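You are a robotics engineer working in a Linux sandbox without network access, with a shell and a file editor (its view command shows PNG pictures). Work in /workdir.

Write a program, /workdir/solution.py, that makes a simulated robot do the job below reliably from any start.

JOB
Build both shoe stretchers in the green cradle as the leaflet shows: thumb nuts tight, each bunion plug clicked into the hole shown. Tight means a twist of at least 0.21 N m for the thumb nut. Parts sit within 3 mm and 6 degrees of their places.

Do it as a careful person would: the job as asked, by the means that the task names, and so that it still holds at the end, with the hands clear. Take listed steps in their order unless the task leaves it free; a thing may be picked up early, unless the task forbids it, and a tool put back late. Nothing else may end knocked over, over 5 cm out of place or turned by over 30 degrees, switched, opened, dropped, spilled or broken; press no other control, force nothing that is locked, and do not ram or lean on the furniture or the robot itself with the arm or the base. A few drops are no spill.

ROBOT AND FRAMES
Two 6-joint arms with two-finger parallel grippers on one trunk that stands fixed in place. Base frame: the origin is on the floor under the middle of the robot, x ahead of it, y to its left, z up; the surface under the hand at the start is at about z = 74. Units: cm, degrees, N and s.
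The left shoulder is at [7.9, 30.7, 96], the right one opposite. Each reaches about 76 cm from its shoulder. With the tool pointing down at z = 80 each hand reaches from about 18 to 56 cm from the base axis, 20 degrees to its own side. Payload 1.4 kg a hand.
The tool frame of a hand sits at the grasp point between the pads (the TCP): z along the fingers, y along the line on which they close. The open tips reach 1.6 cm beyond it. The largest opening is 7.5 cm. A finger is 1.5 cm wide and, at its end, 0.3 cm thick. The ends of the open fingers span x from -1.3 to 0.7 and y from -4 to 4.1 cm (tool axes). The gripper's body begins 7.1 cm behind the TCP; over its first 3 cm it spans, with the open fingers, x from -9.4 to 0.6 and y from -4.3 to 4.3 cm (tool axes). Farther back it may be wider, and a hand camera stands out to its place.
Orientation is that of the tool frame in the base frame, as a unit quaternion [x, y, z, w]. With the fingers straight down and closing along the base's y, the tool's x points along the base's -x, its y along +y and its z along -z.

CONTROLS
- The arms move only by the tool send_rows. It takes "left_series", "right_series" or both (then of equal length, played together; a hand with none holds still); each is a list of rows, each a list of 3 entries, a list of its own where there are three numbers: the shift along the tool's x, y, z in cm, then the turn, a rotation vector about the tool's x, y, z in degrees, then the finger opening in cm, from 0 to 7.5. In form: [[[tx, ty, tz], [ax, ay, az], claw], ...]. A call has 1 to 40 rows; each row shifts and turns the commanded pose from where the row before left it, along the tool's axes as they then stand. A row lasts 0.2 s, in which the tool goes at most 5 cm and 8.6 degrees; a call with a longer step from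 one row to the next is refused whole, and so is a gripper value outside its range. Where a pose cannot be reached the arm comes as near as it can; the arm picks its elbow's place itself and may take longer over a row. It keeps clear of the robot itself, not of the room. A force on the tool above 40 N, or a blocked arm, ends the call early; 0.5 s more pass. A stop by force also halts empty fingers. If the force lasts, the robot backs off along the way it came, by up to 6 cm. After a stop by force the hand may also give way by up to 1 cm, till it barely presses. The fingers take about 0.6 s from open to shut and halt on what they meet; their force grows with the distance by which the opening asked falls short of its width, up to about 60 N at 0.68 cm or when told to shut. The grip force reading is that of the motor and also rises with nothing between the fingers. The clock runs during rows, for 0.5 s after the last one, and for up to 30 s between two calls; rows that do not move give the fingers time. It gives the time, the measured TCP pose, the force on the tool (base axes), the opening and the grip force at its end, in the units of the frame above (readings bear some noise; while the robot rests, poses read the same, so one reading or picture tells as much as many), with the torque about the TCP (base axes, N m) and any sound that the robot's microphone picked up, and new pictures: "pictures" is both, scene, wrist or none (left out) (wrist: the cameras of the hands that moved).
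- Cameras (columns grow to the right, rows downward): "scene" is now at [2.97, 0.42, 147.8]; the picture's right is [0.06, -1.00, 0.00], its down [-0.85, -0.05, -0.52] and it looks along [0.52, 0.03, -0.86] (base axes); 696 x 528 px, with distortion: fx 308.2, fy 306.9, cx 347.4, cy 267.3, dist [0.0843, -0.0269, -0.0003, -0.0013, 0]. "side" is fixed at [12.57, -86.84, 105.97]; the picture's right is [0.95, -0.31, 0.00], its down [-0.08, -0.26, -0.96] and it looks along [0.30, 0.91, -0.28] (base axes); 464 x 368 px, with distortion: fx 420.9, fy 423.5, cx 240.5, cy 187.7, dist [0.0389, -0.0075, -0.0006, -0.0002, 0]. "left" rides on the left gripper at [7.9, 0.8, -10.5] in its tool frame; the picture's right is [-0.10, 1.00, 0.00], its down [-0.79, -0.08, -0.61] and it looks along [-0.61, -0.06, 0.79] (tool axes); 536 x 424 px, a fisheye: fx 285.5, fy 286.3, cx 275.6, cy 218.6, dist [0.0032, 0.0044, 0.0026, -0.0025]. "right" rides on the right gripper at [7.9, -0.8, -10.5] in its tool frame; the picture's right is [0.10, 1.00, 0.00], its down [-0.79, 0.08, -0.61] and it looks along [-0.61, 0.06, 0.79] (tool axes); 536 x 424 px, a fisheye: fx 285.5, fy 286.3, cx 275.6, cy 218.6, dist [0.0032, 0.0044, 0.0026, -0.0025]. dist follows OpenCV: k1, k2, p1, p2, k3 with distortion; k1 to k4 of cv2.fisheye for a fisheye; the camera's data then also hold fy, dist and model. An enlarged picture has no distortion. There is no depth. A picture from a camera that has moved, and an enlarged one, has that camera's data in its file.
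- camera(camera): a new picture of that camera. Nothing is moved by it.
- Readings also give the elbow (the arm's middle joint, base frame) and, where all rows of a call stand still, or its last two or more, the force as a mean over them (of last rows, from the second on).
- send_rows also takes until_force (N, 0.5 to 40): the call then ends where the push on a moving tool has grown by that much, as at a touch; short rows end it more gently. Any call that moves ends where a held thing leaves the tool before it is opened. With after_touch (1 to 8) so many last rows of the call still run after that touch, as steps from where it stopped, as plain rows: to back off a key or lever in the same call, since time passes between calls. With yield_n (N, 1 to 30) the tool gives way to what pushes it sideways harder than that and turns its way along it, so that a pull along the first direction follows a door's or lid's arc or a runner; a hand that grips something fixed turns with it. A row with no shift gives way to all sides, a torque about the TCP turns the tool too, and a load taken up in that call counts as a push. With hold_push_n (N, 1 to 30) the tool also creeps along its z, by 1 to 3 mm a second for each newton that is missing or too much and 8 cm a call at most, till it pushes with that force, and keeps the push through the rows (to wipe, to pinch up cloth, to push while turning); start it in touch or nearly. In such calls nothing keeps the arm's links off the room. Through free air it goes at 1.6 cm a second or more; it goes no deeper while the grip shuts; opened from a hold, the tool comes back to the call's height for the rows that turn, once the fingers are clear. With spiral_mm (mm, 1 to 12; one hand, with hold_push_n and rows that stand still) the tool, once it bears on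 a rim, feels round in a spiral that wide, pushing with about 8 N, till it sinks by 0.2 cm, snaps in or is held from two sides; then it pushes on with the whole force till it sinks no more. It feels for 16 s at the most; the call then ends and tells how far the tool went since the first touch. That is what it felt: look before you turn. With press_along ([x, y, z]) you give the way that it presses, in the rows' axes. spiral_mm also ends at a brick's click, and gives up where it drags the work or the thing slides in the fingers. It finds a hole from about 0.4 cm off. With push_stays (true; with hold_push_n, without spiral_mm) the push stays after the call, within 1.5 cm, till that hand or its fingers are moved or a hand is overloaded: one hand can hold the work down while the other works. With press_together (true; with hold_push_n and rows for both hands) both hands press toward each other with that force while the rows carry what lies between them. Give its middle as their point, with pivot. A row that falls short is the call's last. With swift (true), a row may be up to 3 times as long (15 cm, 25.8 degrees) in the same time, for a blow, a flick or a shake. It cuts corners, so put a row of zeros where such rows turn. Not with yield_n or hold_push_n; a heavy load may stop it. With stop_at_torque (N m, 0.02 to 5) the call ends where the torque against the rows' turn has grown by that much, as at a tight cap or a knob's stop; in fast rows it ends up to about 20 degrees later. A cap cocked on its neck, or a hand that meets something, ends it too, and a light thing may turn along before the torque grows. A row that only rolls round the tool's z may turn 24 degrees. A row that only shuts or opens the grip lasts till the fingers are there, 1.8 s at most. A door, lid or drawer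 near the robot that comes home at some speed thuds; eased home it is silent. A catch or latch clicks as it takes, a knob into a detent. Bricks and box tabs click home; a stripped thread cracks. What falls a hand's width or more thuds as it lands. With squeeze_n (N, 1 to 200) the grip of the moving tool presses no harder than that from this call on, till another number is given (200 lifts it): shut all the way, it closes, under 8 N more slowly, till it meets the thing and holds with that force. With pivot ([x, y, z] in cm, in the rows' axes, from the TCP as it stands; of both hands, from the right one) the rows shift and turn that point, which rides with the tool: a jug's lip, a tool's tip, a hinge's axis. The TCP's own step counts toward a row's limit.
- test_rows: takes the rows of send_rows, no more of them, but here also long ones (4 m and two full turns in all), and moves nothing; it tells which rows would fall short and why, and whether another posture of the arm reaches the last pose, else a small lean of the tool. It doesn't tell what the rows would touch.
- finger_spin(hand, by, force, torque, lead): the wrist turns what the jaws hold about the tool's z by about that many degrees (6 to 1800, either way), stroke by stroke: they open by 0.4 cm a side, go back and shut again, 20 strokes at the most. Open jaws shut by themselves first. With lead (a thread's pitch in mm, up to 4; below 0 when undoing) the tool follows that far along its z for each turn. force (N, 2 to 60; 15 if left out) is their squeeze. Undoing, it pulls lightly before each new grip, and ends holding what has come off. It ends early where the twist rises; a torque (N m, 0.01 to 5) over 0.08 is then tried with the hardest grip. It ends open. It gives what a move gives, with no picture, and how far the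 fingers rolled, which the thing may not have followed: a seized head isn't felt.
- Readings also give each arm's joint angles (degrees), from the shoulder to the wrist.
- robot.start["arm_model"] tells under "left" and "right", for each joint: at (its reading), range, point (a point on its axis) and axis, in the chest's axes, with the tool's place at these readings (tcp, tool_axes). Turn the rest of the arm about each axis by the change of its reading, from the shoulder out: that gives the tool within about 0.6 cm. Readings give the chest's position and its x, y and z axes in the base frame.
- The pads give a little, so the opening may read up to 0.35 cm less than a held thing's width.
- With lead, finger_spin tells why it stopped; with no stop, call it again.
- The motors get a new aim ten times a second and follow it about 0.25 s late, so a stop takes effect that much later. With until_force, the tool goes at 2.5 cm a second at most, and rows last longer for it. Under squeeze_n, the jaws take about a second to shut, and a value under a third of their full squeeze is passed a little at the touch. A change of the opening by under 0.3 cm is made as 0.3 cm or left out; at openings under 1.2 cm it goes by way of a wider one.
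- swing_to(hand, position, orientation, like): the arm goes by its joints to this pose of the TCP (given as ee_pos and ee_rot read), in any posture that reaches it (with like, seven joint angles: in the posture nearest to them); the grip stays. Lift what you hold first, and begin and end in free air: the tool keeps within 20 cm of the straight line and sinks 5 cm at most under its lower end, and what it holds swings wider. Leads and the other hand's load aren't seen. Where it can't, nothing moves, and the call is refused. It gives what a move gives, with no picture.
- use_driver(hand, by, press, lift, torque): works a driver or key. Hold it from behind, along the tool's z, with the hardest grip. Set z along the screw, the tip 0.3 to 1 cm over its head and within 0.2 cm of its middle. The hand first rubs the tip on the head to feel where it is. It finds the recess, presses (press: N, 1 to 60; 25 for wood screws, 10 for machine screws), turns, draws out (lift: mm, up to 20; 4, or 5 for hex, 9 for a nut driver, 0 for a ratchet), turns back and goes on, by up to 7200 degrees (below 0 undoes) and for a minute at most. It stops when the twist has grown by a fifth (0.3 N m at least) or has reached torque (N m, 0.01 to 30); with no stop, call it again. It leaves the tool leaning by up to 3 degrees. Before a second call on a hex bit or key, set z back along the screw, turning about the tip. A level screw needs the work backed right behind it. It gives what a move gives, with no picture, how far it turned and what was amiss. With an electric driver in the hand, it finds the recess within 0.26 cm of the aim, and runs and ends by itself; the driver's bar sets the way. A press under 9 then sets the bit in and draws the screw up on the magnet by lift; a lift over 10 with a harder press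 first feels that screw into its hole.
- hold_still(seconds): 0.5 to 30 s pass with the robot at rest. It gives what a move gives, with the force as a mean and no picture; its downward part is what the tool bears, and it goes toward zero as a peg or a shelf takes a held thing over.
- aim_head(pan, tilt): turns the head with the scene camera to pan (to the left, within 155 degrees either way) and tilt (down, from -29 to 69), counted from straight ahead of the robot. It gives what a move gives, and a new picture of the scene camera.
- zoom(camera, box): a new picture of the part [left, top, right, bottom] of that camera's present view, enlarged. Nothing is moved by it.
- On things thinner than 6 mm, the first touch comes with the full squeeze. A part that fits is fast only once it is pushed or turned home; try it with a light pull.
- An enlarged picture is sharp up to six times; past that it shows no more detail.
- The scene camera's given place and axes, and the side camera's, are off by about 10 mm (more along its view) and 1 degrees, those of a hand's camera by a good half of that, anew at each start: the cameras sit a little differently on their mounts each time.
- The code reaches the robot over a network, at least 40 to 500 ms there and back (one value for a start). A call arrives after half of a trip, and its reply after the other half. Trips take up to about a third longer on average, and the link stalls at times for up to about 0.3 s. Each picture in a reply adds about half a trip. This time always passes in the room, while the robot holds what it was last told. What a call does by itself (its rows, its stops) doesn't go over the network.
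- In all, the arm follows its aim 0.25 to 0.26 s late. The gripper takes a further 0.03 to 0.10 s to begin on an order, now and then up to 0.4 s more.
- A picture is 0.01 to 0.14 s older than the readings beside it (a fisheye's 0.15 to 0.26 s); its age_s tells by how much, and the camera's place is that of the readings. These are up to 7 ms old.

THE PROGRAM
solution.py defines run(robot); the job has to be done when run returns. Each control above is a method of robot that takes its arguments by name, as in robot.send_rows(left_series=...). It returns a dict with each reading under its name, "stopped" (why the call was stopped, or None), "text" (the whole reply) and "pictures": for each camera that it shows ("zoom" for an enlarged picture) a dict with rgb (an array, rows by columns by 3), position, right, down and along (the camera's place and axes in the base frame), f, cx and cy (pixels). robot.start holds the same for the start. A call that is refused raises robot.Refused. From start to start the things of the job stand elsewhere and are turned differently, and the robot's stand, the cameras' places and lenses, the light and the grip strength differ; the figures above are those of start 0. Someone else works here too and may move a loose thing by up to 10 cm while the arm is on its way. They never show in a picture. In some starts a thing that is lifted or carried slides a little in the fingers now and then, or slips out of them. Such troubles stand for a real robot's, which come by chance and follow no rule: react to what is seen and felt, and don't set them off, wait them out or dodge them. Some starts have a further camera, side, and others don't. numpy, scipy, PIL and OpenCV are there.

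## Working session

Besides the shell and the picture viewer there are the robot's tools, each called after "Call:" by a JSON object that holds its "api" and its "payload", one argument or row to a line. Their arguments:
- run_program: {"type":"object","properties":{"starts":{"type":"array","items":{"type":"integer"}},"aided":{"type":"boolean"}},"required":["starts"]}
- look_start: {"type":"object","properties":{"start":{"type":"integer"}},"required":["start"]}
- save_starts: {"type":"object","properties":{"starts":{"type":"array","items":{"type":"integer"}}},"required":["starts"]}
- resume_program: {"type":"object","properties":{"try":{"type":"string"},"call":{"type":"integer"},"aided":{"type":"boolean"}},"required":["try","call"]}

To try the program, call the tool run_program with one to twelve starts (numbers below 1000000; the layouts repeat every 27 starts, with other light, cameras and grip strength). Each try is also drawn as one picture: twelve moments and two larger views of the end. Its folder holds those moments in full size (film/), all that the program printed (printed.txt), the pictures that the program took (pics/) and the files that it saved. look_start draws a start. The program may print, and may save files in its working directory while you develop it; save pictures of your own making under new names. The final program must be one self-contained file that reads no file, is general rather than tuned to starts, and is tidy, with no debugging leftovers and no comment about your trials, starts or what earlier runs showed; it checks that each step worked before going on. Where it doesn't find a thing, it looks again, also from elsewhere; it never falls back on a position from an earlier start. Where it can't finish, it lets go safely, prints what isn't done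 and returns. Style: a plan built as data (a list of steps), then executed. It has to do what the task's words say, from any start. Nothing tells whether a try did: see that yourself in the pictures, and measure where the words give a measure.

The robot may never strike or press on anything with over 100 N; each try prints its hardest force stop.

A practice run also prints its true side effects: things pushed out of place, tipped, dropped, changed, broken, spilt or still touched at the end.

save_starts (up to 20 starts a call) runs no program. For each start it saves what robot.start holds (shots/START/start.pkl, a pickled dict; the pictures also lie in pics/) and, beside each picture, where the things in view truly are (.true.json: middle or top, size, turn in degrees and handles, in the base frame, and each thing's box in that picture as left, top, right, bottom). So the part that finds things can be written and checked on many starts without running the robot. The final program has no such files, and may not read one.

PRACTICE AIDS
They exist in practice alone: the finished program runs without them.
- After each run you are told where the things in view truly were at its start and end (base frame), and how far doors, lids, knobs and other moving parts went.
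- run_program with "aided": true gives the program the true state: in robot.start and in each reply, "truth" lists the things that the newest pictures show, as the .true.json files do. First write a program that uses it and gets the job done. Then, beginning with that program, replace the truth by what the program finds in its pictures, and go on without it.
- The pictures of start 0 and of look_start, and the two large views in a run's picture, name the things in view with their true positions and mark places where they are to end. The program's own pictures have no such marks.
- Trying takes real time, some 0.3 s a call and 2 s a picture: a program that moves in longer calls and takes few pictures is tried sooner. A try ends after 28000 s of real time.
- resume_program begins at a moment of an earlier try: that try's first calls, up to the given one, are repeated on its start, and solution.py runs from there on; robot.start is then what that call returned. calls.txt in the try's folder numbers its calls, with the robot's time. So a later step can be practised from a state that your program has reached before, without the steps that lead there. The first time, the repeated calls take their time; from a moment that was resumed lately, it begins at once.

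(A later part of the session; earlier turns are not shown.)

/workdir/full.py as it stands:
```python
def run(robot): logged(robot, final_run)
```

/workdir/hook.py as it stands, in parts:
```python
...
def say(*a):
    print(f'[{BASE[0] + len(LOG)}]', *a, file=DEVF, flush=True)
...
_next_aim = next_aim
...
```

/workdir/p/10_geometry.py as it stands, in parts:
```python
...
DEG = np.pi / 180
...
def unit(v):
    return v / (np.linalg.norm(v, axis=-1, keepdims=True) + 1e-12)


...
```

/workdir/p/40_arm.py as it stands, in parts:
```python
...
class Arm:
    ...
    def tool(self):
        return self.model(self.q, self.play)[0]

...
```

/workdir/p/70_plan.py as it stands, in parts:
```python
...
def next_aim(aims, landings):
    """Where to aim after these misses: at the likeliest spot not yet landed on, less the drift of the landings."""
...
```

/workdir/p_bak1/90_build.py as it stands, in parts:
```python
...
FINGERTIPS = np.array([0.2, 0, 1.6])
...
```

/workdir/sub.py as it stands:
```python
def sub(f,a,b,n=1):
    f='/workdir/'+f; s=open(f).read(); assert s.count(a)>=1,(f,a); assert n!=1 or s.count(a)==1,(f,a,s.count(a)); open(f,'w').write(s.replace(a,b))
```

```bash
cd /workdir && cat p/70_plan.py p/80_job.py
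```

```text
# ---------------------------------------------------------------------------------- planning

HOVER = 4.5
MOST_LEAN = 66          # degrees
RELEASE = 0.55          # how much wider than a part the fingers open at its place
ASIDES = ((0., 0.), (0.4, 2.), (-0.4, 2.), (0.85, 7.), (-0.85, 7.))
Leg = namedtuple('Leg', 'arm grip start aside goal final price')


def strain(arm, tools):
    """A cost for how awkward these tool poses are for the arm; infinite out of reach."""
    slack = np.minimum(*[arm.chain.slack(arm.rough_joints(shift(0, 0, up) @ tools)) for up in (0, HOVER + 1)])
    lean = np.arccos(np.clip(-tools[..., 2, 2], -1, 1)) / DEG
    askew = np.abs(np.arcsin(np.clip(tools[..., 2, 1], -1, 1))) / DEG
    cost = (np.maximum(0, 60 - slack) / 12) ** 2 + (lean / 42) ** 2 + (askew / 12) ** 2
    return np.where((slack > 12) & (lean < MOST_LEAN) & (askew < 32), cost, np.inf)


def blindness(arm, tools, relief):
    """A cost for how poorly the hand's camera sees what lies at the fingertips: at a flat slant, or not at all."""
    eyes, tips = tools[:, :3] @ arm.camera[:, 3], tools[:, :3] @ np.r_[FINGERTIPS, 1]
    way = tips[:, None] + (eyes - tips)[:, None] * np.linspace(0.2, 1, 12)[:, None]
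    slant = np.arccos(unit(eyes - tips)[:, 2]) / DEG
    return (np.maximum(0, slant - 50) / 22) ** 2 + 4 * (way[..., 2] < relief.height(way, 4) + 0.5).any(1)


def handling(arm, kind, poses, relief, openings, care, asides=((0., 0.),)):
    """For each grip, the least cost of holding the part at one of these poses, that pose, and how far aside to aim.

    Where a finger has no room, the hand may aim aside at a price: the part then gives way as the fingers shut.
    """
    tools = poses[:, None] @ kind.tools
    base = strain(arm, tools) + [g.cost for g in kind.grips]
    some = np.isfinite(base)
    base[some] += care * blindness(arm, tools[some], relief)
    cost, aim, openings = np.full(base.shape, np.inf), np.zeros(base.shape), np.broadcast_to(openings, base.shape)
    for aside, price in asides:
        some, new = base + price < np.minimum(cost, cost.min() + 25), np.full(base.shape, np.inf)
        new[some] = base[some] + price + relief.crowding(tools[some] @ shift(0, aside, 0), openings[some], arm.side)
        aim, cost = np.where(new < cost, aside, aim), np.minimum(new, cost)
    best = cost.argmin(0)
    return cost.min(0), poses[best], aim[best, np.arange(len(best))]


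def picking(arm, part, relief):
    """What handling tells for taking a part up from where it lies."""
    kind = part.kind
    return handling(arm, kind, kind.alike(part.T), relief, [g.opening for g in kind.grips], 0.3, ASIDES[:3 + 2 * kind.round])


def stages(kind, relief):
    """Poses at which a part can be put down on free flat ground, and a cost for each."""
    spots = np.array([(x, side * y, 0.) for x in np.arange(-13.5, 14, 3) for y in np.arange(1.5, 37, 3) for side in (1, -1)])
    found = []
    for rest in kind.stages:
        for R in spins(360 if kind.round and rest[2, 2] > 0.99 else 15) @ rest:
            poses = pose(R, spots - R @ kind.shape.middle)
            floor = relief.height(spots)
            poses[:, 2, 3] = floor + kind.height(R)
            under = kind.hull @ R.T + poses[:, None, :3, 3]
            free = (relief.height(under, -1) < floor[:, None] + 0.02).all(1) & (relief.height(under) > floor[:, None] - 0.02).all(1)
            found.append(poses[free & (floor < DECK) & ((floor < 0.02) | (not kind.round))])
    poses = np.concatenate(found)
    edge = np.minimum(17.8 - np.abs(poses[:, 0, 3]), 10)
    return poses, 4 + 0.1 * (10 - edge)


def plan(arms, part, goals, relief):
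    """The first leg of the cheapest way to get a part to one of the goals, put down at most twice between."""
    kind = part.kind
    widths, openings = np.array([(g.width, g.opening) for g in kind.grips]).T
    first, starts, aims = map(np.array, zip(*[picking(arm, part, relief) for arm in arms]))
    last, ends, _ = map(np.array, zip(*[handling(arm, kind, goals, relief, widths + RELEASE, 1.) for arm in arms]))
    for a, g in part.barred:
        first[a, g] += 3
    if not np.isfinite(first).any() or not np.isfinite(last).any():
        raise Trouble(f'neither hand can {"place" if np.isfinite(first).any() else "get at"} the {kind.name}')
    a, g = np.unravel_index(np.argmin(first + last), first.shape)
    price = (first + last)[a, g]
    direct = Leg(arms[a], g, starts[a, g], aims[a, g], ends[a, g], True, price)
    if price < first.min() + last.min() + 6:
        return direct

    poses, tolls = stages(kind, relief)
    step = 360 if not kind.round else 30 if kind is NUT else 180
    variants = np.array([kind.alike(T, step) for T in poses])
    extra = np.array([g.cost for g in kind.grips])
    cost, place = np.full((len(poses), *first.shape), np.inf), np.zeros((len(poses), *first.shape), int)
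    for rest in np.unique(np.round(poses[:, 2, :3], 2), axis=0):
        some = np.flatnonzero(np.abs(poses[:, 2, :3] - rest).max(1) < 0.02)
        for v in range(variants.shape[1]):
            tools = variants[some[0], v] @ kind.tools
            lowest = (hand(3) @ tools[:, 2, :3].T + tools[:, 2, 3]).min(0) - poses[some[0], 2, 3]
            usable = (np.abs(tools[:, 2, 1]) < 0.2) & (-tools[:, 2, 2] > np.cos(MOST_LEAN * DEG))
            grips = np.flatnonzero(usable & (lowest + kind.height(poses[some[0], :3, :3]) > 0.08))
            for a, arm in enumerate(arms):
                near = some[poses[some, 1, 3] * arm.side > -24]
                cells = np.ix_(near, [a], grips)
                new = (strain(arm, variants[near, v][:, None] @ kind.tools[grips]) + extra[grips])[:, None]
                place[cells], cost[cells] = np.where(new < cost[cells], v, place[cells]), np.minimum(new, cost[cells])
    checked = np.zeros(len(poses), bool)
    while True:
        arrive, leave = (cost + first).min((1, 2)) + tolls, (cost + last).min((1, 2))
        via = (cost + (cost + (leave + tolls)[:, None, None]).min(0)).min((1, 2))
        back = (cost + (cost + arrive[:, None, None]).min(0)).min((1, 2)) + tolls + leave
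        total = arrive + np.minimum(leave, via)
        best = np.argmin(total)
        if total[best] >= price:
            if np.isfinite(price):
                return direct
            raise Trouble(f'found no way to bring the {kind.name} to its place')
        needed = [best] + [np.argmin(back)] * int(via[best] < leave[best])
        if checked[needed].all():
            a, g = np.unravel_index(np.argmin(cost[best] + first), first.shape)
            return Leg(arms[a], g, starts[a, g], aims[a, g], variants[best, place[best, a, g]], False, total[best])
        order = np.argsort(np.minimum(total, back))
        for s in {*needed, *order[~checked[order]][:25]} - {*np.flatnonzero(checked)}:
            a, g = np.nonzero(np.isfinite(cost[s]))
            cost[s, a, g] += relief.crowding(variants[s, place[s, a, g]] @ kind.tools[g], openings[g], 1 - 2 * a)
            checked[s] = True


def next_aim(aims, landings):
    """Where to aim after these misses: at the likeliest spot not yet landed on, less the drift of the landings."""
    spots = np.stack(np.meshgrid(*[np.linspace(-0.4, 0.4, 41)] * 2), -1).reshape(-1, 2)
    odds = np.exp(-(spots ** 2).sum(1) / 0.04)
    for landing in landings:
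        odds *= 1 - 0.85 * np.exp(-((spots - landing) ** 2).sum(1) / 0.028)
    return spots[np.argmax(odds)] - (np.sum(landings, 0) - np.sum(aims, 0)) / (len(aims) + 1)


def longest_run(arm, tools, relief):
    """Of a ring of tool poses, the most in a row that the arm can follow."""
    q = arm.rough_joints(shift(0, 0, 0.5) @ tools)
    ends = np.minimum(q - arm.chain.limits[:, 0], arm.chain.limits[:, 1] - q).min(-1)
    free = (ends > 12 * DEG) & (arm.chain.slack(q) > 25) & (relief.crowding(shift(0, 0, 0.3) @ tools, 4.2, arm.side) < 5)
    order = np.roll(np.arange(len(tools)), -np.argmin(free))
    runs = np.split(order, np.flatnonzero(~free[order]))
    return max((run[free[run]] for run in runs), key=len)


def route(arm, goal, relief, claw):
    """Joint angles that take the hand, with what it holds, over everything to the goal's joint angles."""
    points = np.vstack(hand([claw, arm.width], arm.side))
    if arm.held:
        points = np.vstack([points, apply(arm.held.in_hand, arm.held.kind.hull)])
    chain, ends = arm.chain, [arm.q, goal]
    tools = [arm.model(q, arm.play)[0] for q in ends]

    def raised(T, up):
        q = np.clip(arm.rough_joints(shift(0, 0, up) @ T), chain.limits[:, 0] + 4 * DEG, chain.limits[:, 1] - 4 * DEG)
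        q[2] = max(q[2], chain.zero[2] + 36 * DEG)
        return q

    def gap(q):
        world = apply(arm.model(q, arm.play)[0], points)
        return (world[:, 2] - relief.height(world, -1)).min()

    def steps(a, b):
        A, B = chain.forward(a)[0], chain.forward(b)[0]
        count = int(max(np.linalg.norm(A[:3, 3] - B[:3, 3]) / 3.5, np.abs(a - b).max() / (6.5 * DEG))) + 1
        return [a + (b - a) * k / count for k in range(1, count + 1)]

    middle = (ends[0] + ends[1]) / 2
    home = np.r_[middle[0], 22 * DEG, 88 * DEG, 58 * DEG, 90 * DEG, middle[5]]
    for detour in ([], [home]):
        for height in (0, 4, 6.5, 9, 11.5, 14, 18, 23):
            tops = [raised(T, height - T[2, 3]) if height > T[2, 3] + 0.5 else q for T, q in zip(tools, ends)]
            stops = [tops[0], *detour, tops[1]]
            across = [q for a, b in zip(stops, stops[1:]) for q in steps(a, b)]
            if all(gap(q) > min(1.5, gap(tops[0]) - 0.1, gap(tops[1]) - 0.1) and gap(q) > 0.6 for q in across):
                up = steps(ends[0], tops[0]) + tops[:1] if tops[0] is not ends[0] else []
                down = tops[1:] + steps(tops[1], ends[1]) if tops[1] is not ends[1] else []
                return up + across + down
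    raise Trouble(f'found no free way for the {arm.name} hand')


def viewpoint(arm, target, distance, relief, slant=0, earlier=()):
    """The easiest tool pose, and its cost, from which the hand's camera sees the target at about this slant.

    It looks across the lines of sight of earlier views.
    """
    R = (spins(15)[:, None] @ turn(np.arange(-30, 50, 10)[:, None] * DEG * -Y) @ DOWN).reshape(-1, 3, 3)
    sight = arm.camera[:3, :3] @ unit(np.array([0, -0.2, 1]))
    tools, rays = pose(R, target - R @ (arm.camera[:3, 3] + distance * sight)), R @ sight
    cost = strain(arm, tools) + relief.crowding(shift(0, 0, -2) @ tools, 7.5, arm.side)
    cost += ((np.arccos(-rays[:, 2]) / DEG - slant) / (15 if slant else 33)) ** 2
    for view in earlier:
        before = unit(target - view.T[:3, 3])
        cost += 10 * np.exp(5 * (rays @ before - 1)) + 5 * (rays[:, :2] @ before[:2]) ** 2
    way = target + rays[:, None] * np.arange(-8, -1.9, 0.5)[:, None]
    cost += 10 * (way[..., 2] < relief.height(way, 3)).any(1)
    return tools[np.argmin(cost)], cost.min()


# ---------------------------------------------------------------------------------- looking

class Workshop:
    """The robot at the bench: it finds the parts, and moves its hands among them."""

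    def __init__(self, robot, wanted):
        self.robot, self.wanted, self.arms = robot, wanted, [Arm(robot, 'left'), Arm(robot, 'right')]
        self.scene, self.head, self.parked = None, None, set()

    def park(self, arm):
        """Takes a hand out of the way, beside the bench."""
        if arm not in self.parked:
            goal = arm.chain.solve(arm.to_bench @ pose(DOWN, (24, 54 * arm.side, 98)))
            arm.reset()
            if self.scene:
                arm.follow(route(arm, goal, self.scene.relief(arm.held), arm.claw))
            else:
                arm.follow(np.linspace(arm.q, goal, 12)[1:])
            self.parked.add(arm)

    def travel(self, arm, T, claw=None):
        """Brings a hand to a pose, over everything in between."""
        self.park(next(other for other in self.arms if other is not arm))
        self.parked.discard(arm)
        claw = arm.claw if claw is None else claw
        arm.reset()
        arm.follow(route(arm, arm.joints(T), self.scene.relief(arm.held), arm.width if arm.held else claw), claw)

    def lift(self, arm, height=HOVER):
        """Raises a hand straight up, as far as it reaches."""
        path = []
        for up in np.linspace(0, height, int(height / 0.8) + 2)[1:]:
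            T = shift(0, 0, up) @ arm.tool()
            if arm.chain.slack(arm.rough_joints(T)) < 8:
                break
            path.append(arm.joints(T))
        if path:
            arm.follow(path, free=False)

    def find_bench(self):
        """Finds the green cradle with the head's camera, which sets the bench frame."""
        grid = np.stack(np.meshgrid(np.arange(15, 95, 0.5), np.arange(-60, 60, 0.5), TABLE_TOP - TABLE + DECK), -1)[:, :, 0]
        for pan in (5, 30, -20):
            picture = self.robot.aim_head(pan=pan, tilt=56)['pictures']['scene']
            view = View(picture)
            pixels = view.project(grid)
            F, inside = sample(tones(view.rgb), pixels), view.inside(pixels)
            red, yellow, _ = np.moveaxis(F - np.median(F[inside], 0), 2, 0)
            green = cv2.morphologyEx(((red < -0.17) & (yellow > -0.2) & inside).astype(np.uint8), cv2.MORPH_OPEN, np.ones((5, 5)))
            _, labels = cv2.connectedComponents(green)
            spots = grid[labels == 1 + np.argmax(np.bincount(labels.ravel(), minlength=2)[1:])]
            if not 550 < len(spots) / 4 < 950:
                continue
            middle, _, angle = cv2.minAreaRect(spots[:, :2].astype(np.float32))
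            to_bench = inverse(pose(turn(((angle + 45) % 90 - 45) * DEG * Z), (*middle, TABLE_TOP - TABLE)))
            view, bench = View(picture, to_bench), Body(BENCH, np.eye(4))
            align([view], [bench], eye=Body(None, view.T, doubt(1.2, 1.2, 1, 1.5)))
            if bench.match > 0.3:
                self.scene, self.head = Scene(to_bench), view
                self.scene.find_leaflet(view)
                for arm in self.arms:
                    arm.refer_to(to_bench)
                return
        raise Trouble('the green cradle is not in sight')

    def head_views(self):
        """Enlarged pictures of both halves of the bench."""
        for arm in self.arms:
            self.park(arm)
        (x0, x1, y0, y1), views = WORK_AREA, []
        for area in ((x0, x1, -3, y1), (x0, x1, y0, 3)):
            box = self.head.box(rectangle(*area, 0))
            views.append(View(self.robot.zoom(camera='scene', box=box)['pictures']['zoom']))
            views[-1].T = self.head.T
        align([self.head, *views], [self.scene.bench], self.scene.parts, Body(None, self.head.T, doubt(0.4, 0.4, 0.4, 0.4)))
        return views

    def look(self, arm, view=None):
        """Corrects the poses of the tool, of what it holds and of all other parts in a picture from the hand."""
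        view = view or arm.picture()
        eye, held = Body(None, arm.tool(), arm.tool_cov()), arm.held
        if held:
            held.T, held.cov = eye.T @ held.grasp, held.play(eye.T, 0.08, 1.5)
        shown = [part for part in self.scene.parts if view.inside(view.project(apply(part.T, part.kind.hull))).any()]
        for part in self.scene.parts:
            part.match, part.shown = 0., 0
        for part in shown:
            part.cov = part.cov + RESTING
        align([view], [self.scene.bench, *shown], [self.scene.leaflet], eye, held)
        arm.learn(eye.T, eye.cov)
        if held:
            outward = eye.T[:3, 2] - Z
            outward = np.r_[unit(outward - eye.T[:3, 1] * (outward @ eye.T[:3, 1])), 0, 0, 0]
            slid = Part(held.kind, held.T, held.play(eye.T, 0.06 if held.kind.round else 0.3, 6) + 0.16 * np.outer(outward, outward))
            align([view], [slid], self.scene.others(held))
            if slid.match > held.match + 0.07:
                held.T, held.match = slid.T, slid.match
                held.grasp = held.kind.nearest(inverse(eye.T) @ slid.T, held.grasp)
            held.in_hand = held.kind.nearest(inverse(eye.T) @ held.T, held.grasp)
        return view

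    def view_of(self, target, distance, slant=0, earlier=(), arms=None, claw=7.5):
        """Takes the better placed hand to where its camera sees the target. Returns that arm, if there is one."""
        relief, target = self.scene.relief(), np.array(target, float)
        options = [(*viewpoint(arm, target, distance, relief, slant, earlier), arm) for arm in arms or self.arms]
        T, cost, arm = min(options, key=lambda option: option[1] + 1.5 * (option[2] in self.parked))
        if np.isfinite(cost):
            self.travel(arm, T, claw)
            return arm

    def survey(self):
        """Finds the bench and the parts, and lets each arm learn where its hand truly is."""
        for arm in self.arms:
            self.park(arm)
        self.find_bench()
        views = self.head_views()
        self.scene.find(self.wanted, views)
        for arm in self.arms:
            for x, y, distance, claw in ((-3, 16, 34, 7.5), (6, 32, 30, 2.), (-8, 36, 28, 4.)):
                if self.view_of((x, y * arm.side, 0), distance, arms=[arm], claw=claw):
                    view = arm.picture()
                    arm.find_mount(view)
                    views.append(self.look(arm, view))
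        self.scene.find(self.wanted, views)
        for arm in self.arms[::-1]:
            self.feel_fingertips(arm)

    def feel_fingertips(self, arm):
        """Touches a free spot of the bench lightly, which tells how far the fingers truly reach."""
        relief, R = self.scene.relief(), spins(30) @ DOWN
        spots = np.array([(x, y * arm.side, 0.) for x in np.arange(-13, 4, 2) for y in np.arange(3, 36, 2)])
        spots[:, 2] = self.scene.ground.height(spots)
        spots = spots[(relief.height(spots, -1) == spots[:, 2]) & (spots[:, 2] < DECK)]
        spots[:, 2] = np.where(spots[:, 2] > 1, DECK, 0)
        tools = pose(R, spots[:, None] - R @ FINGERTIPS).reshape(-1, 4, 4)
        cost = strain(arm, tools) + relief.crowding(shift(0, 0, 0.4) @ tools, 1.5, arm.side) + 0.2 * np.hypot(*tools[:, :2, 3].T)
        T = tools[np.argmin(cost)]
        self.travel(arm, shift(0, 0, 3) @ T, 0)
        self.look(arm)
        arm.move(shift(0, 0, 1.1) @ T, step=0.5)
        self.look(arm)
        arm.sink(arm.tool()[2, 3] - T[2, 3] + 0.6, FINGERTIPS)
        self.look(arm)
        arm.lengthen(np.clip(arm.tool()[2, 3] - T[2, 3], -0.2, 0.7))
        self.lift(arm)

    def search(self, kind):
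        """Looks over the whole bench anew, and then from close by, till no part of this kind is missing."""
        views = self.head_views()
        self.scene.forget(views)
        if kind not in self.scene.find(self.wanted, views):
            return
        for unusual in (False, True):
            for x, y in ((0, -36), (0, 34), (12, 18), (12, -18), (-10, -18), (-10, 18), (0, 0), (20, -40), (20, 36)):
                if kind not in self.scene.find(self.wanted, views, unusual, views[-1:] if len(views) > 2 else views):
                    return
                arm = self.view_of((x, y, 0), 28, 30 * unusual)
                if arm:
                    views.append(self.look(arm))
            views = views[:2]

    def examine(self, part):
        """Looks closely at a round part from several sides, till it is clear which way it points."""
        views = []
        for _ in range(4):
            middle = apply(part.T, part.kind.anchor)
            arm = self.view_of(middle, 19, 50, views)
            if not arm:
                break
            part.cov = doubt(0.25, 0.1, 5, 5)
            views.append(arm.picture(self.look(arm).box(middle + rectangle(-2, 2, -2, 2, 0))))
            if len(views) > 1 and self.scene.orient(part, views) > 0.08:
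                break
        self.confirm(part)
        return views

    def confirm(self, part):
        """Gives a part up for lost if the last picture does not show it where it was."""
        if part.shown and part.match < 0.8 * GOOD_MATCH:
            self.scene.parts.remove(part)
            raise Trouble(f'the {part.kind.name} is not where it was')
```

```bash
cd /workdir && cat p/90_build.py; cat sx; cat sm; nproc
```

```text
# ---------------------------------------------------------------------------------- building

Step = namedtuple('Step', 'name kind base place fixing')
SNUG, TIGHT = 0.13, 0.3             # N m
PUSHES = (10, 16, 22, 26)           # N


class Builder(Workshop):
    """Carries out steps, each of which brings one part to its place and fixes it there."""

    def __init__(self, robot, steps):
        super().__init__(robot, Counter(step.kind for step in steps))
        self.steps, self.placed, self.done = steps, {}, set()

    def goal(self, step):
        return self.placed[step.base].T @ step.place if step.base else step.place

    def offsets(self, step, part):
        """How far the part's seats are from their places: the most sideways and the most upward."""
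        miss = apply(part.T, part.kind.seats) - apply(self.goal(step), part.kind.seats)
        return np.hypot(miss[:, 0], miss[:, 1]).max(), miss[:, 2].max()

    def choose(self, step):
        """The loose part that is best for this step, looked for anew if need be."""
        def loose():
            return [part for part in self.scene.parts if part.kind is step.kind and not part.seated]

        def price(part):
            effort = min(picking(arm, part, self.scene.relief(part))[0].min() for arm in self.arms)
            distance = np.linalg.norm(part.middle - self.goal(step)[:3, 3])
            return 0 if self.offsets(step, part)[0] < 0.5 else effort + 0.2 * distance

        if sum(part.kind is step.kind for part in self.scene.parts) < self.wanted[step.kind]:
            self.search(step.kind)
        if not loose():
            raise Trouble(f'found no {step.kind.name}')
        return min(loose(), key=price) if len(loose()) > 1 else loose()[0]

    def pick(self, part, leg):
        """Takes a part up, after looking at it from right above."""
        arm, kind, grip = leg.arm, part.kind, part.kind.grips[leg.grip]

        def over(height):
            return shift(0, 0, height) @ kind.nearest(part.T, leg.start) @ grip.tool @ shift(0, leg.aside, 0)

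        self.travel(arm, over(HOVER), grip.opening)
        for height in (2.2, 0):
            part.cov = part.cov + doubt(0.1, 0.02, 0.4, 1.5)
            view = self.look(arm)
            self.confirm(part)
            if height and self.scene.forget([view]):
                raise Trouble('a part has been moved')
            arm.move(over(height), step=0.8, free=height > 0)
        for within in np.array([0.15, 0.15, 0.2, 0.3, 0.4]) + 0.1 * (not kind.round):
            self.look(arm)
            if np.linalg.norm(between(arm.tool(), over(0))[:3]) < within:
                break
            arm.move(over(0), free=False)
        else:
            part.barred.append((self.arms.index(arm), leg.grip))
            raise Trouble(f'the hand does not get to the {kind.name}')
        arm.grip(0, kind.squeeze, 6)
        part.take_up(arm.tool(), grip)
        arm.held = part
        if not grip.width - 0.45 < arm.width < grip.width + 0.3:
            part.barred.append((self.arms.index(arm), leg.grip))
            self.let_go(arm)
            raise Trouble(f'the fingers missed the {kind.name}')
        self.lift(arm)
        self.look(arm)

    def let_go(self, arm, opening=None):
        """Opens the fingers, lifts the hand and looks at how the part has come to rest."""
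        part, arm.held = arm.held, None
        part.T, part.cov = arm.tool() @ part.in_hand, doubt(0.2, 0.3, 3, 3)
        arm.grip(opening or part.grip.opening, wait=3)
        self.lift(arm)
        return self.look(arm)

    def put_down(self, arm, goal):
        """Sets the held part down on free ground."""
        part = arm.held
        self.travel(arm, shift(0, 0, 2.5) @ goal @ inverse(part.in_hand))
        self.look(arm)
        arm.move(shift(0, 0, -0.15) @ goal @ inverse(part.in_hand), step=0.5, free=False)
        view = self.let_go(arm)
        part.barred = []
        self.confirm(part)
        self.scene.lay(part, [view])

    def insert(self, step, arm, planned):
        """Lowers the held part onto its seats, trying afresh until they engage."""
        part, kind, aims, landings = arm.held, step.kind, [np.zeros(2)], []

        def over(height, aim=(0, 0)):
            return shift(*aim, height) @ kind.nearest(self.goal(step), planned) @ inverse(part.in_hand)

        def engaged():
            for body in self.placed.values():
                body.cov = body.cov + doubt(0.05, 0, 0, 0.3)
            self.look(arm)
            landings.append((apply(part.T, kind.seats) - apply(self.goal(step), kind.seats))[0, :2])
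            aside, up = self.offsets(step, part)
            return up < kind.gap - 0.25 and aside < 0.4

        self.travel(arm, over(kind.gap + 2))
        for _ in range(12):
            self.look(arm)
            arm.move(over(kind.gap + 0.7, aims[-1]), step=0.4)
            for _ in range(2):
                self.look(arm)
                seats = apply(part.in_hand, kind.seats)
                arm.settle(over(kind.gap, aims[-1]), seats, 0.45)
            height = (apply(arm.tool(), seats) - apply(self.goal(step), kind.seats))[:, 2].mean()
            arm.sink(height - kind.gap + 1.1, seats.mean(0))
            if engaged():
                break
            self.lift(arm, 1.6)
            aims.append(next_aim(aims, landings))
        else:
            raise Trouble(f'the {kind.name} does not go in')
        if not step.fixing and kind.gap > 1:
            relief = self.scene.relief(part)
            lowest = [up for up in (0, 0.3) if relief.crowding(over(up)[None], part.grip.width + RELEASE, arm.side) < 5]
            arm.move(over(min(lowest, default=kind.slide), landings[-1]), step=0.5, free=False)
        else:
            arm.push(4, seats.mean(0))

    def bring(self, step):
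        """Brings a part to its place, by way of free ground if it must change hands or be turned over."""
        for _ in range(6):
            part = self.choose(step)
            if part.kind.round:
                self.examine(part)
            if self.in_place(step, part):
                return self.accept(step, part)
            self.done.discard(step.name)
            goals = step.kind.alike(shift(0, 0, step.kind.slide) @ self.goal(step))
            leg = plan(self.arms, part, goals, self.scene.relief(part))
            self.pick(part, leg)
            if leg.final:
                break
            self.put_down(leg.arm, leg.goal)
        else:
            raise Trouble(f'the {step.kind.name} does not come to lie right')
        arm, snaps = leg.arm, leg.arm.snaps
        self.insert(step, arm, leg.goal)
        if step.fixing == 'press':
            for force in PUSHES[:3]:
                if arm.snaps > snaps or arm.push(force, apply(part.in_hand, part.kind.seats[0])):
                    break
            if arm.snaps > snaps:
                self.done.add(step.name)
        self.let_go(arm, part.grip.width + RELEASE)
        self.confirm(part)
        self.accept(step, part)

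    def in_place(self, step, part):
        aside, up = self.offsets(step, part)
        loose = 0 if step.name in self.done or not step.fixing else part.kind.slide + 0.15
        return aside < 0.3 and up < 0.3 + loose and part.T[2, 2] > np.cos((12 if part.kind.round else 5) * DEG)

    def accept(self, step, part):
        """Books a part as seated if the last picture shows it so."""
        if not self.in_place(step, part):
            raise Trouble(f'the {part.kind.name} has not come to its place')
        height = part.T[2, 3] if step.fixing == 'screw' else self.goal(step)[2, 3]
        part.T = pose(upright(part.T[:3, 2]) @ part.T[:3, :3], (*part.T[:2, 3], height))
        part.cov, part.seated, self.placed[step.name] = doubt(0.05, 0, 0, 0.5), True, part
        self.scene.ground = Relief([piece for body in (self.scene.bench, *self.placed.values()) for piece in pieces_of(body)])
        if not step.fixing:
            self.done.add(step.name)

    def stroke(self, arm, tools, squeeze, feel=0, idle=0.):
        """Grips a nut and turns it through these tool poses, so many of them one by one to feel it.

        The pads slip before the thread can strip. Returns the most twist that was felt beyond the idle reading.
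        """
        start, twist = shift(0, 0, 0.15) @ tools[0], -idle
        for _ in range(2):
            if np.linalg.norm(between(arm.tool(), start)[:3]) > 0.15:
                arm.move(start, step=0.6, free=False)
        arm.grip(0, squeeze, 5)
        if abs(arm.width - 2.7) > 0.35:
            raise Trouble('the fingers missed the thumb nut')
        for piece in np.split(tools[1:], range(1, feel + 1)):
            if len(piece) and twist < (TIGHT if len(piece) == 1 else SNUG):
                arm.follow([arm.joints(T) for T in piece], free=False)
                twist = max(twist, arm.reply[arm.name + '_wrist_torque'][2] - idle)
        arm.grip(4.2, wait=2)
        return twist

    def screw(self, step):
        """Runs a nut down its stud stroke by stroke, till it has twice held more than the twist asked for."""
        nut = self.placed[step.name]

        def ring(up, rotations):
            return pose(rotations, nut.T[:3, 3] + up * Z - rotations @ (0.15, 0, 1.15))

        def swing(to):
            here = np.argmin(np.linalg.norm(turns - arm.tool()[:3, :3], axis=(1, 2)))
            arm.follow([arm.joints(T) for T in ring(0.45, turns[here::to])], free=False)

        relief, options = self.scene.relief(nut), []
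        for arm in self.arms:
            for lean in (0, 12, 24):
                R = spins(6)[::-1] @ turn(-lean * DEG * Y) @ DOWN
                R = R[longest_run(arm, ring(0, R), relief)]
                options.append((min(len(R), 34) - 0.5 * lean + (arm not in self.parked), arm, R))
        _, arm, turns = max(options, key=lambda option: option[0])
        if len(turns) < 7:
            raise Trouble('neither hand can turn the thumb nut')
        self.travel(arm, ring(2.5, turns[0]), 4.2)
        squeeze, idle, twist, held = 40, [0.1], 0, 0
        for _ in range(10 + 600 // len(turns)):
            nut.cov = doubt(0.03, 0.3, 0, 1)
            self.look(arm)
            up, snug = self.offsets(step, nut)[1], twist > SNUG
            twist = self.stroke(arm, ring(-0.05, turns), squeeze, 6 * (snug or up < 0.12), np.median(idle))
            held = held + 1 if twist > TIGHT else held * (twist > SNUG)
            if held == 2 and up < 0.25:
                self.lift(arm)
                self.done.add(step.name)
                return
            if held == 2:
                swing(1)
                held, twist = 0, self.stroke(arm, ring(0.05, turns[::-1]), 60)
            elif snug and SNUG < twist <= TIGHT:
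                squeeze = min(squeeze + 10, 60)
            elif up > 0.2:
                idle.append(twist + np.median(idle))
            swing(-1)
        raise Trouble('the thumb nut does not come tight')

    def press(self, step):
        """Presses a plug with the shut fingertips, harder and harder till it snaps home."""
        plug = self.placed[step.name]
        leans = np.arange(-30, 65, 5)
        R = (spins(10)[:, None] @ turn(leans[:, None] * DEG * -Y) @ DOWN).reshape(-1, 3, 3)
        tips = FINGERTIPS + 0.55 * np.clip(-R[:, 2, :1] / 0.2, -1, 1) * X
        tools = pose(R, apply(plug.T, 1.45 * Z) - (R @ tips[..., None])[..., 0])
        relief, pressed = self.scene.relief(plug), shift(0, 0, -0.3) @ tools
        costs = np.array([strain(arm, tools) + relief.crowding(pressed, 0, arm.side) + 4 * (1 + R[:, 2, 2]) for arm in self.arms])
        if not np.isfinite(costs).any():
            raise Trouble(f'neither hand can press the {step.kind.name}')
        a, k = np.unravel_index(np.argmin(costs), costs.shape)
        arm, tip, snaps = self.arms[a], tips[k], self.arms[a].snaps

        def over(height):
            return pose(R[k], apply(plug.T, (1.45 + height) * Z) - R[k] @ tip)

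        def pressing():
            return arm.snaps == snaps and np.linalg.norm(apply(arm.tool(), tip) - apply(over(0), tip)) < 0.5

        self.travel(arm, over(2.5), 0)
        self.look(arm)
        arm.move(over(0.7), step=0.5)
        self.look(arm)
        arm.settle(over(0), tip[None], 0.45)
        arm.sink(apply(arm.tool(), tip)[2] - apply(over(0), tip)[2] + 0.5, tip)
        for force in PUSHES:
            if pressing() and arm.push(force, tip):
                break
        if pressing():
            arm.bear(PUSHES[-1])
        self.lift(arm)
        self.look(arm)
        if arm.snaps == snaps:
            raise Trouble(f'the {step.kind.name} has not snapped in')
        self.done.add(step.name)

    def recover(self):
        """After a mishap: puts back what is still held, takes the hands away and looks at the bench afresh."""
        for arm in self.arms:
            if arm in self.parked:
                continue
            arm.reset()
            part = arm.held
            if part:
                arm.grip(0, part.kind.squeeze, 4)
                if abs(arm.width - part.grip.width) > 0.5:
                    self.scene.parts.remove(part)
                    arm.held = None
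            if not arm.held and arm.width > 0.3:
                arm.grip(arm.width + RELEASE * (arm.claw == 0), wait=3)
            self.lift(arm)
            if arm.held:
                self.put_down(arm, part.origin)
        if self.scene:
            views = self.head_views()
            self.scene.forget(views)
            self.scene.find(self.wanted, views)

    def attempt(self, name, action, tries=8):
        """Does a thing, and starts on it anew after each mishap. Tells whether it was done in the end."""
        for tried in range(tries):
            try:
                if tried:
                    self.recover()
                action()
                return True
            except (Trouble, self.robot.Refused, ValueError, IndexError) as trouble:
                self.report(name, trouble)
        return False

    def report(self, name, trouble):
        print(f'{name}: {trouble}')

    def do(self, step):
        """Carries out what is left to do of one step."""
        if step.name not in self.placed:
            self.bring(step)
        if step.name not in self.done:
            getattr(self, step.fixing)(step)

    def inspect(self):
        """Looks the work over from several sides, and strikes out the steps whose part no view shows in place."""
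        views, doubtful = [], list(self.steps)
        for x, y in ((0, 0), (8, 6), (8, -6), (-8, 0)):
            arm = self.view_of((x, y, 4), 24, 35, views) if doubtful else None
            if arm:
                for part in self.placed.values():
                    part.cov = part.cov + doubt(0.08, 0.05, 0.3, 0.5)
                views.append(self.look(arm))
                doubtful = [step for step in doubtful for part in [self.placed[step.name]]
                            if part.match < 0.8 * GOOD_MATCH or not self.in_place(step, part)]
        self.done -= {step.name for step in doubtful}

    def withdraw(self):
        """Takes both hands, empty, away from the work."""
        if any(arm.held for arm in self.arms):
            self.recover()
        for arm in self.arms:
            self.park(arm)


def leaflet_steps():
    """The job as the leaflet shows it, in its order. Each place is given in the frame of the part under it."""
    lanes = {'beech': LANE, 'cedar': -LANE}
    steps = [Step(f'{wood} spindle', SPINDLE, None, shift(0, y, DECK), None) for wood, y in lanes.items()]
    steps += [Step(kind.name, kind, f'{wood} spindle', shift(8.64, 2.6 * side, 0.6), None) for (wood, side), kind in TOES.items()]
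    steps += [Step(kind.name, kind, f'{wood} spindle', shift(-9.4, 0, 2.2), None) for wood, kind in HEELS.items()]
    steps += [Step(f'{wood} thumb nut', NUT, f'{wood} spindle', shift(-9.4, 0, 5.9), 'screw') for wood in lanes]
    for kind, wood, side, hole in ((SMALL_PLUG, 'beech', 1, 4), (SMALL_PLUG, 'cedar', 1, 4), (SMALL_PLUG, 'beech', -1, 0),
                                   (SMALL_PLUG, 'cedar', -1, 0), (LARGE_PLUG, 'beech', 1, 2), (LARGE_PLUG, 'cedar', -1, 2),
                                   (LARGE_PLUG, 'cedar', 1, 0)):
        toe, (x, z) = TOES[wood, side].name, TOE_HOLES[hole]
        steps.append(Step(f'{kind.name} in the {toe}', kind, toe, shift(x, -HOLE_LINE * side, z), 'press'))
    return steps


def run(robot):
    steps = leaflet_steps()
    builder = Builder(robot, steps)
    if builder.attempt('survey', builder.survey, 3):
        for step in steps:
            if not builder.attempt(step.name, partial(builder.do, step)) and step.name not in builder.placed:
                break
        else:
            builder.attempt('inspection', builder.inspect, 2)
    builder.attempt('withdrawal', builder.withdraw, 3)
    missing = [step.name for step in steps if step.name not in builder.done]
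    print('Not done: ' + '; '.join(missing) if missing else 'Both shoe stretchers are built.')
#!/bin/bash
# one line a step
python3 - $1 <<'PY'
import sys,re
out=''
for l in open(f'/workdir/runs/{sys.argv[1]}/dev.txt'):
    m=re.match(r'\[(\d+)\] +(.*)',l)
    if not m:
        out+='\n'+l.rstrip()[:150]; continue
    n,t=m.groups()
    if t.startswith('====='): out+=f"\n[{n}] "+re.sub(r' clock.*','',t[6:]).replace('bunion plug in the ','').replace(' toe half','')+': '
    elif t.startswith('pick '): g=re.search(r'tilt +(\S+).* (left|right) (final|STAGE).*price (\S+) lean (\d+) (\d+) mid \[(.*)\]',t); out+=f"{g[3][0]}{g[2][0]}(t{float(g[1]):.0f} p{g[4]} {g[5]}/{g[6]}) "
    elif t.startswith('SINK'): out+='v'
    elif t.startswith('PUSH'): f=t.split()[1]; out+='' if f=='4' else f' {f}'+('!' if 'stopped' in t else '')
    elif 'heard' in t: out+=' <'+re.search(r'heard: ([^|]*)',t)[1].strip()+'>'
    elif t.startswith('STROKE'): g=re.search(r'\((\d+).*felt (\S+) .*nut \[ *(\S+) +(\S+) *\]',t); out+=f" {float(g[4]):.2f}:{float(g[2]):.2f}".replace('0.','.')+('' if g[1]=='40' else '@'+g[1])
    elif t.startswith('let go'): g=re.search(r'm (\S+) n \d+ \[ *(\S+) +(\S+) *\]',t); out+=f" go(m{g[1]} {g[2]},{g[3]}) " if float(g[2])<2 else f' down(m{g[1]}) '
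    elif 'TROUBLE' in t: out+=f"\n    [{n}] !! {t[13:170]}\n    "
    elif t.startswith(('NOTE','SEARCH','REFUSED','stopped')): out+=f" [{n} {t[:70]}] "
    elif t.startswith('INSPECT') and 'False' in t: out+='\n  '+t
print(out)
PY
#!/bin/bash
# short summary of a dev log
grep -hE "settle|SINK|SEEK|PUSH|STROKE|=====|let go|stopped|TEXT|Trouble|SEARCH|Error|pick |examined|REFUSED|NOTE|INSPECT" runs/$1/dev.txt | sed 's/ | stops so far: [0-9]*//' | grep -v "stops so far" | cut -c1-${2:-140} | awk '/settle/{printf "s%s ", $3; next} {print}'
2
```

```bash
cd /workdir && cp -r p p_bak3 && cat > /tmp/ed.py <<'E'
from sub import sub
sub('p/70_plan.py','''def next_aim(aims, landings):
    """Where to aim after these misses: at the likeliest spot not yet landed on, less the drift of the landings."""
    spots = np.stack(np.meshgrid(*[np.linspace(-0.4, 0.4, 41)] * 2), -1).reshape(-1, 2)
    odds = np.exp(-(spots ** 2).sum(1) / 0.04)
''','''def next_aim(aims, landings, sight):
    """Where to aim after these misses: at the likeliest spot not yet landed on, less the drift of the landings.

    A place is known least well along the camera's line of sight.
    """
    spots = np.stack(np.meshgrid(*[np.linspace(-0.4, 0.4, 41)] * 2), -1).reshape(-1, 2)
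    odds = np.exp(-((spots ** 2).sum(1) - 0.65 * (spots @ unit(sight[:2])) ** 2) / 0.025)
''')
sub('p/90_build.py','''            aims.append(next_aim(aims, landings))''','''            aims.append(next_aim(aims, landings, arm.tool()[:3, :3] @ (FINGERTIPS - arm.camera[:3, 3])))''')
sub('p/90_build.py','''        loose = 0 if step.name in self.done or not step.fixing else part.kind.slide + 0.15
        return aside < 0.3 and up < 0.3 + loose and part.T[2, 2] > np.cos((12 if part.kind.round else 5) * DEG)
''','''        if step.fixing == 'press' and step.name in self.done:
            return aside < 0.55 and up < 0.45
        loose = 0 if step.name in self.done or not step.fixing else part.kind.slide + 0.15
        return aside < 0.3 and up < 0.3 + loose and part.T[2, 2] > np.cos((12 if part.kind.round else 5) * DEG)
''')
sub('hook.py','''def next_aim(aims, landings):
    r = _next_aim(aims, landings); say('  AIM', r, 'after landing', landings[-1]); return r''','''def next_aim(aims, landings, sight):
    r = _next_aim(aims, landings, sight); say('  AIM', r, 'after landing', landings[-1], 'sight', unit(sight[:2])); return r''')
E
PYTHONPATH=. python3 /tmp/ed.py && ./mk full.py
```

```text
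(no output)
```

Call:
{"api": "run_program", "payload": {
  "starts": [16,0,14,13]
}}

```text
start 16: the program ran to its end; ended at 2055 s after 957 calls; force stops 0; side effects: none; picture: runs/039_start16/film.png
truly, at the start (base frame, cm): stretcher spindle middle [55.0, 38.0, 78.1], turned 0.0 degrees; left beech toe half middle [63.1, 53.9, 76.7], turned 0.0 degrees; right beech toe half middle [63.1, 46.2, 76.7], turned 0.0 degrees; beech heel block middle [38.7, 61.6, 76.3], turned -81.0 degrees; stretcher spindle middle [55.0, 1.0, 78.1], turned 0.0 degrees; left cedar toe half middle [63.1, -7.1, 76.7], turned 0.0 degrees; right cedar toe half middle [63.1, -14.8, 76.7], turned 0.0 degrees; cedar heel block middle [50.3, -8.3, 76.3], turned 173.0 degrees; thumb nut middle [38.6, 45.8, 75.8], turned 143.0 degrees; thumb nut middle [36.3, -17.3, 75.4], turned -90.0 degrees; small bunion plug middle [53.1, 47.8, 75.7], turned -2.0 degrees; small bunion plug middle [45.8, 55.6, 75.7], turned -38.0 degrees; small bunion plug middle [74.3, -10.9, 75.1], turned 152.0 degrees; small bunion plug middle [43.0, -18.0, 75.7], turned -117.0 degrees; large bunion plug middle [49.9, 44.2, 76.0], turned -114.0 degrees; large bunion plug middle [51.4, -16.5, 76.0], turned 2.0 degrees
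truly, at the end (base frame, cm): stretcher spindle middle [54.0, 25.7, 79.5], turned 0.0 degrees; left beech toe half middle [64.2, 28.2, 78.7], turned -2.0 degrees; right beech toe half middle [64.1, 23.1, 78.7], turned -1.0 degrees; beech heel block middle [46.2, 25.7, 79.9], turned -1.0 degrees; stretcher spindle middle [53.9, 13.3, 79.5], turned 0.0 degrees; left cedar toe half middle [64.1, 15.8, 78.7], turned 0.0 degrees; right cedar toe half middle [64.0, 10.7, 78.7], turned 0.0 degrees; cedar heel block middle [46.1, 13.4, 79.9], turned -1.0 degrees; thumb nut middle [46.1, 25.8, 82.2], turned 141.0 degrees; thumb nut middle [46.0, 13.4, 82.2], turned -154.0 degrees; small bunion plug middle [67.7, 27.7, 79.8], turned 138.0 degrees; small bunion plug middle [67.6, 15.4, 79.8], turned 175.0 degrees; small bunion plug middle [74.3, -10.9, 75.1], turned 152.0 degrees; small bunion plug middle [59.1, 23.6, 80.7], turned -113.0 degrees; large bunion plug middle [49.9, 44.2, 76.0], turned -114.0 degrees; large bunion plug middle [51.4, -16.5, 76.0], turned 2.0 degrees
left beech toe half: a part has been moved
small bunion plug in the right beech toe half: the small bunion plug is not where it was
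small bunion plug in the right cedar toe half: neither hand can get at the small bunion plug
small bunion plug in the right cedar toe half: neither hand can get at the small bunion plug
small bunion plug in the right cedar toe half: neither hand can get at the small bunion plug
small bunion plug in the right cedar toe half: neither hand can get at the small bunion plug
small bunion plug in the right cedar toe half: neither hand can get at the small bunion plug
small bunion plug in the right cedar toe half: neither hand can get at the small bunion plug
small bunion plug in the right cedar toe half: neither hand can get at the small bunion plug
small bunion plug in the right cedar toe half: neither hand can get at the small bunion plug
Not done: small bunion plug in the right cedar toe half; large bunion plug in the left beech toe half; large bunion plug in the right cedar toe half; large bunion plug in the left cedar toe half

start 0: the program ran to its end; ended at 1198 s after 669 calls; force stops 0; side effects: none; picture: runs/039_start0/film.png
truly, at the start (base frame, cm): stretcher spindle middle [50.0, 23.0, 78.1], turned 0.0 degrees; left beech toe half middle [58.1, 38.9, 76.7], turned 0.0 degrees; right beech toe half middle [58.1, 31.2, 76.7], turned 0.0 degrees; beech heel block middle [37.1, 31.6, 76.3], turned 113.0 degrees; stretcher spindle middle [50.0, -14.0, 78.1], turned 0.0 degrees; left cedar toe half middle [58.1, -22.1, 76.7], turned 0.0 degrees; right cedar toe half middle [58.1, -29.8, 76.7], turned 0.0 degrees; cedar heel block middle [44.9, -28.2, 76.3], turned 180.0 degrees; thumb nut middle [57.6, 47.8, 75.8], turned -92.0 degrees; thumb nut middle [31.5, -32.1, 75.0], turned -165.0 degrees; small bunion plug middle [70.6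, 27.5, 75.1], turned -8.0 degrees; small bunion plug middle [37.9, 46.9, 75.7], turned -17.0 degrees; small bunion plug middle [46.7, -40.8, 74.8], turned -131.0 degrees; small bunion plug middle [35.6, -41.0, 74.8], turned -109.0 degrees; large bunion plug middle [41.3, 41.4, 76.0], turned -60.0 degrees; large bunion plug middle [37.2, -34.3, 76.0], turned 93.0 degrees
truly, at the end (base frame, cm): stretcher spindle middle [49.0, 10.7, 79.5], turned 0.0 degrees; left beech toe half middle [59.1, 13.2, 78.7], turned -1.0 degrees; right beech toe half middle [59.1, 8.1, 78.7], turned -1.0 degrees; beech heel block middle [41.2, 10.8, 79.9], turned -1.0 degrees; stretcher spindle middle [48.9, -1.8, 79.5], turned 0.0 degrees; left cedar toe half middle [59.0, 0.8, 78.7], turned 1.0 degrees; right cedar toe half middle [59.1, -4.4, 78.7], turned 0.0 degrees; cedar heel block middle [41.1, -1.8, 79.9], turned -1.0 degrees; thumb nut middle [41.1, 10.8, 82.2], turned 80.0 degrees; thumb nut middle [31.5, -32.1, 75.0], turned -164.0 degrees; small bunion plug middle [70.6, 27.5, 75.1], turned -8.0 degrees; small bunion plug middle [37.9, 46.9, 75.7], turned -17.0 degrees; small bunion plug middle [46.7, -40.8, 74.8], turned -131.0 degrees; small bunion plug middle [35.6, -41.0, 74.8], turned -109.0 degrees; large bunion plug middle [41.3, 41.4, 76.0], turned -60.0 degrees; large bunion plug middle [37.2, -34.3, 76.0], turned 93.0 degrees
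beech thumb nut: the thumb nut is not where it was
cedar thumb nut: the thumb nut is not where it was
cedar thumb nut: the thumb nut is not where it was
cedar thumb nut: the thumb nut is not where it was
cedar thumb nut: the thumb nut is not where it was
cedar thumb nut: the thumb nut is not where it was
cedar thumb nut: the thumb nut is not where it was
cedar thumb nut: the thumb nut is not where it was
cedar thumb nut: the thumb nut is not where it was
Not done: cedar thumb nut; small bunion plug in the left beech toe half; small bunion plug in the left cedar toe half; small bunion plug in the right beech toe half; small bunion plug in the right cedar toe half; large bunion plug in the left beech toe half; large bunion plug in the right cedar toe half; large bunion plug in the left cedar toe half

start 14: the program ran to its end; ended at 1505 s after 854 calls; force stops 0; side effects: none; picture: runs/039_start14/film.png
truly, at the start (base frame, cm): stretcher spindle middle [45.0, 38.0, 78.1], turned 0.0 degrees; left beech toe half middle [53.1, 53.9, 76.7], turned 0.0 degrees; right beech toe half middle [53.1, 46.2, 76.7], turned 0.0 degrees; beech heel block middle [34.7, 46.6, 76.3], turned 124.0 degrees; stretcher spindle middle [45.0, 1.0, 78.1], turned 0.0 degrees; left cedar toe half middle [53.1, -7.1, 76.7], turned 0.0 degrees; right cedar toe half middle [53.1, -14.8, 76.7], turned 0.0 degrees; cedar heel block middle [41.9, -6.6, 76.3], turned -83.0 degrees; thumb nut middle [27.7, 61.5, 75.8], turned -164.0 degrees; thumb nut middle [30.1, -12.5, 75.8], turned 41.0 degrees; small bunion plug middle [40.9, 49.7, 75.7], turned 11.0 degrees; small bunion plug middle [55.9, 63.0, 75.7], turned -3.0 degrees; small bunion plug middle [71.0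, -7.9, 74.8], turned 136.0 degrees; small bunion plug middle [35.5, -11.9, 75.7], turned 157.0 degrees; large bunion plug middle [26.1, 37.0, 75.1], turned 146.0 degrees; large bunion plug middle [28.6, -23.2, 76.0], turned -78.0 degrees
truly, at the end (base frame, cm): stretcher spindle middle [44.0, 25.7, 79.5], turned 0.0 degrees; left beech toe half middle [54.1, 28.2, 78.7], turned 0.0 degrees; right beech toe half middle [54.1, 23.1, 78.7], turned -1.0 degrees; beech heel block middle [36.2, 25.8, 79.9], turned -1.0 degrees; stretcher spindle middle [44.0, 13.3, 79.5], turned 0.0 degrees; left cedar toe half middle [54.1, 15.8, 78.7], turned -1.0 degrees; right cedar toe half middle [54.1, 10.7, 78.7], turned -1.0 degrees; cedar heel block middle [36.1, 13.4, 79.9], turned -1.0 degrees; thumb nut middle [36.1, 25.8, 82.2], turned 111.0 degrees; thumb nut middle [36.1, 13.4, 82.2], turned 104.0 degrees; small bunion plug middle [41.0, 49.7, 75.7], turned 12.0 degrees; small bunion plug middle [56.0, 63.0, 75.7], turned 6.0 degrees; small bunion plug middle [71.0, -7.9, 74.8], turned 136.0 degrees; small bunion plug middle [35.4, -11.9, 75.7], turned 159.0 degrees; large bunion plug middle [26.1, 37.0, 75.1], turned 146.0 degrees; large bunion plug middle [28.6, -23.2, 76.0], turned -78.0 degrees
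survey: 7.51 is not a number from 0 to 7.5
left cedar toe half: a part has been moved
small bunion plug in the left beech toe half: a part has been moved
small bunion plug in the left beech toe half: a part has been moved
small bunion plug in the left beech toe half: a part has been moved
small bunion plug in the left beech toe half: a part has been moved
small bunion plug in the left beech toe half: a part has been moved
small bunion plug in the left beech toe half: a part has been moved
small bunion plug in the left beech toe half: a part has been moved
small bunion plug in the left beech toe half: a part has been moved
Not done: small bunion plug in the left beech toe half; small bunion plug in the left cedar toe half; small bunion plug in the right beech toe half; small bunion plug in the right cedar toe half; large bunion plug in the left beech toe half; large bunion plug in the right cedar toe half; large bunion plug in the left cedar toe half

start 13: the program ran to its end; ended at 2162 s after 1205 calls; force stops 0; side effects: none; picture: runs/039_start13/film.png
truly, at the start (base frame, cm): stretcher spindle middle [50.0, 38.0, 78.1], turned 0.0 degrees; left beech toe half middle [58.1, 53.9, 76.7], turned 0.0 degrees; right beech toe half middle [58.1, 46.2, 76.7], turned 0.0 degrees; beech heel block middle [36.3, 47.1, 76.3], turned -154.0 degrees; stretcher spindle middle [50.0, 1.0, 78.1], turned 0.0 degrees; left cedar toe half middle [58.1, -7.1, 76.7], turned 0.0 degrees; right cedar toe half middle [58.1, -14.8, 76.7], turned 0.0 degrees; cedar heel block middle [46.0, -6.7, 76.3], turned 158.0 degrees; thumb nut middle [69.3, 44.4, 75.3], turned -75.0 degrees; thumb nut middle [35.9, -17.2, 75.8], turned 170.0 degrees; small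 bunion plug middle [42.6, 56.2, 75.7], turned 77.0 degrees; small bunion plug middle [48.8, 43.8, 75.7], turned -115.0 degrees; small bunion plug middle [33.7, -24.0, 75.7], turned 71.0 degrees; small bunion plug middle [65.9, -25.8, 74.8], turned 18.0 degrees; large bunion plug middle [47.8, 49.9, 76.0], turned -53.0 degrees; large bunion plug middle [31.0, 7.4, 75.1], turned -175.0 degrees
truly, at the end (base frame, cm): stretcher spindle middle [48.9, 25.8, 79.5], turned 0.0 degrees; left beech toe half middle [59.0, 28.3, 78.7], turned 0.0 degrees; right beech toe half middle [59.0, 23.1, 78.7], turned -1.0 degrees; beech heel block middle [41.1, 25.7, 79.9], turned 0.0 degrees; stretcher spindle middle [48.9, 13.3, 79.5], turned 0.0 degrees; left cedar toe half middle [59.1, 15.9, 78.7], turned -1.0 degrees; right cedar toe half middle [59.1, 10.7, 78.7], turned 0.0 degrees; cedar heel block middle [41.1, 13.4, 79.9], turned -1.0 degrees; thumb nut middle [41.0, 13.4, 82.2], turned -20.0 degrees; thumb nut middle [41.0, 25.8, 82.2], turned -79.0 degrees; small bunion plug middle [62.7, 15.4, 79.8], turned 174.0 degrees; small bunion plug middle [62.6, 27.8, 79.8], turned 106.0 degrees; small bunion plug middle [54.0, 23.6, 80.7], turned 123.0 degrees; small bunion plug middle [54.1, 11.2, 80.7], turned -104.0 degrees; large bunion plug middle [59.2, 27.8, 79.8], turned -104.0 degrees; large bunion plug middle [59.3, 11.2, 79.8], turned -148.0 degrees
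left beech toe half: a part has been moved
large bunion plug in the left cedar toe half: the large bunion plug has not come to its place
Both shoe stretchers are built.
```

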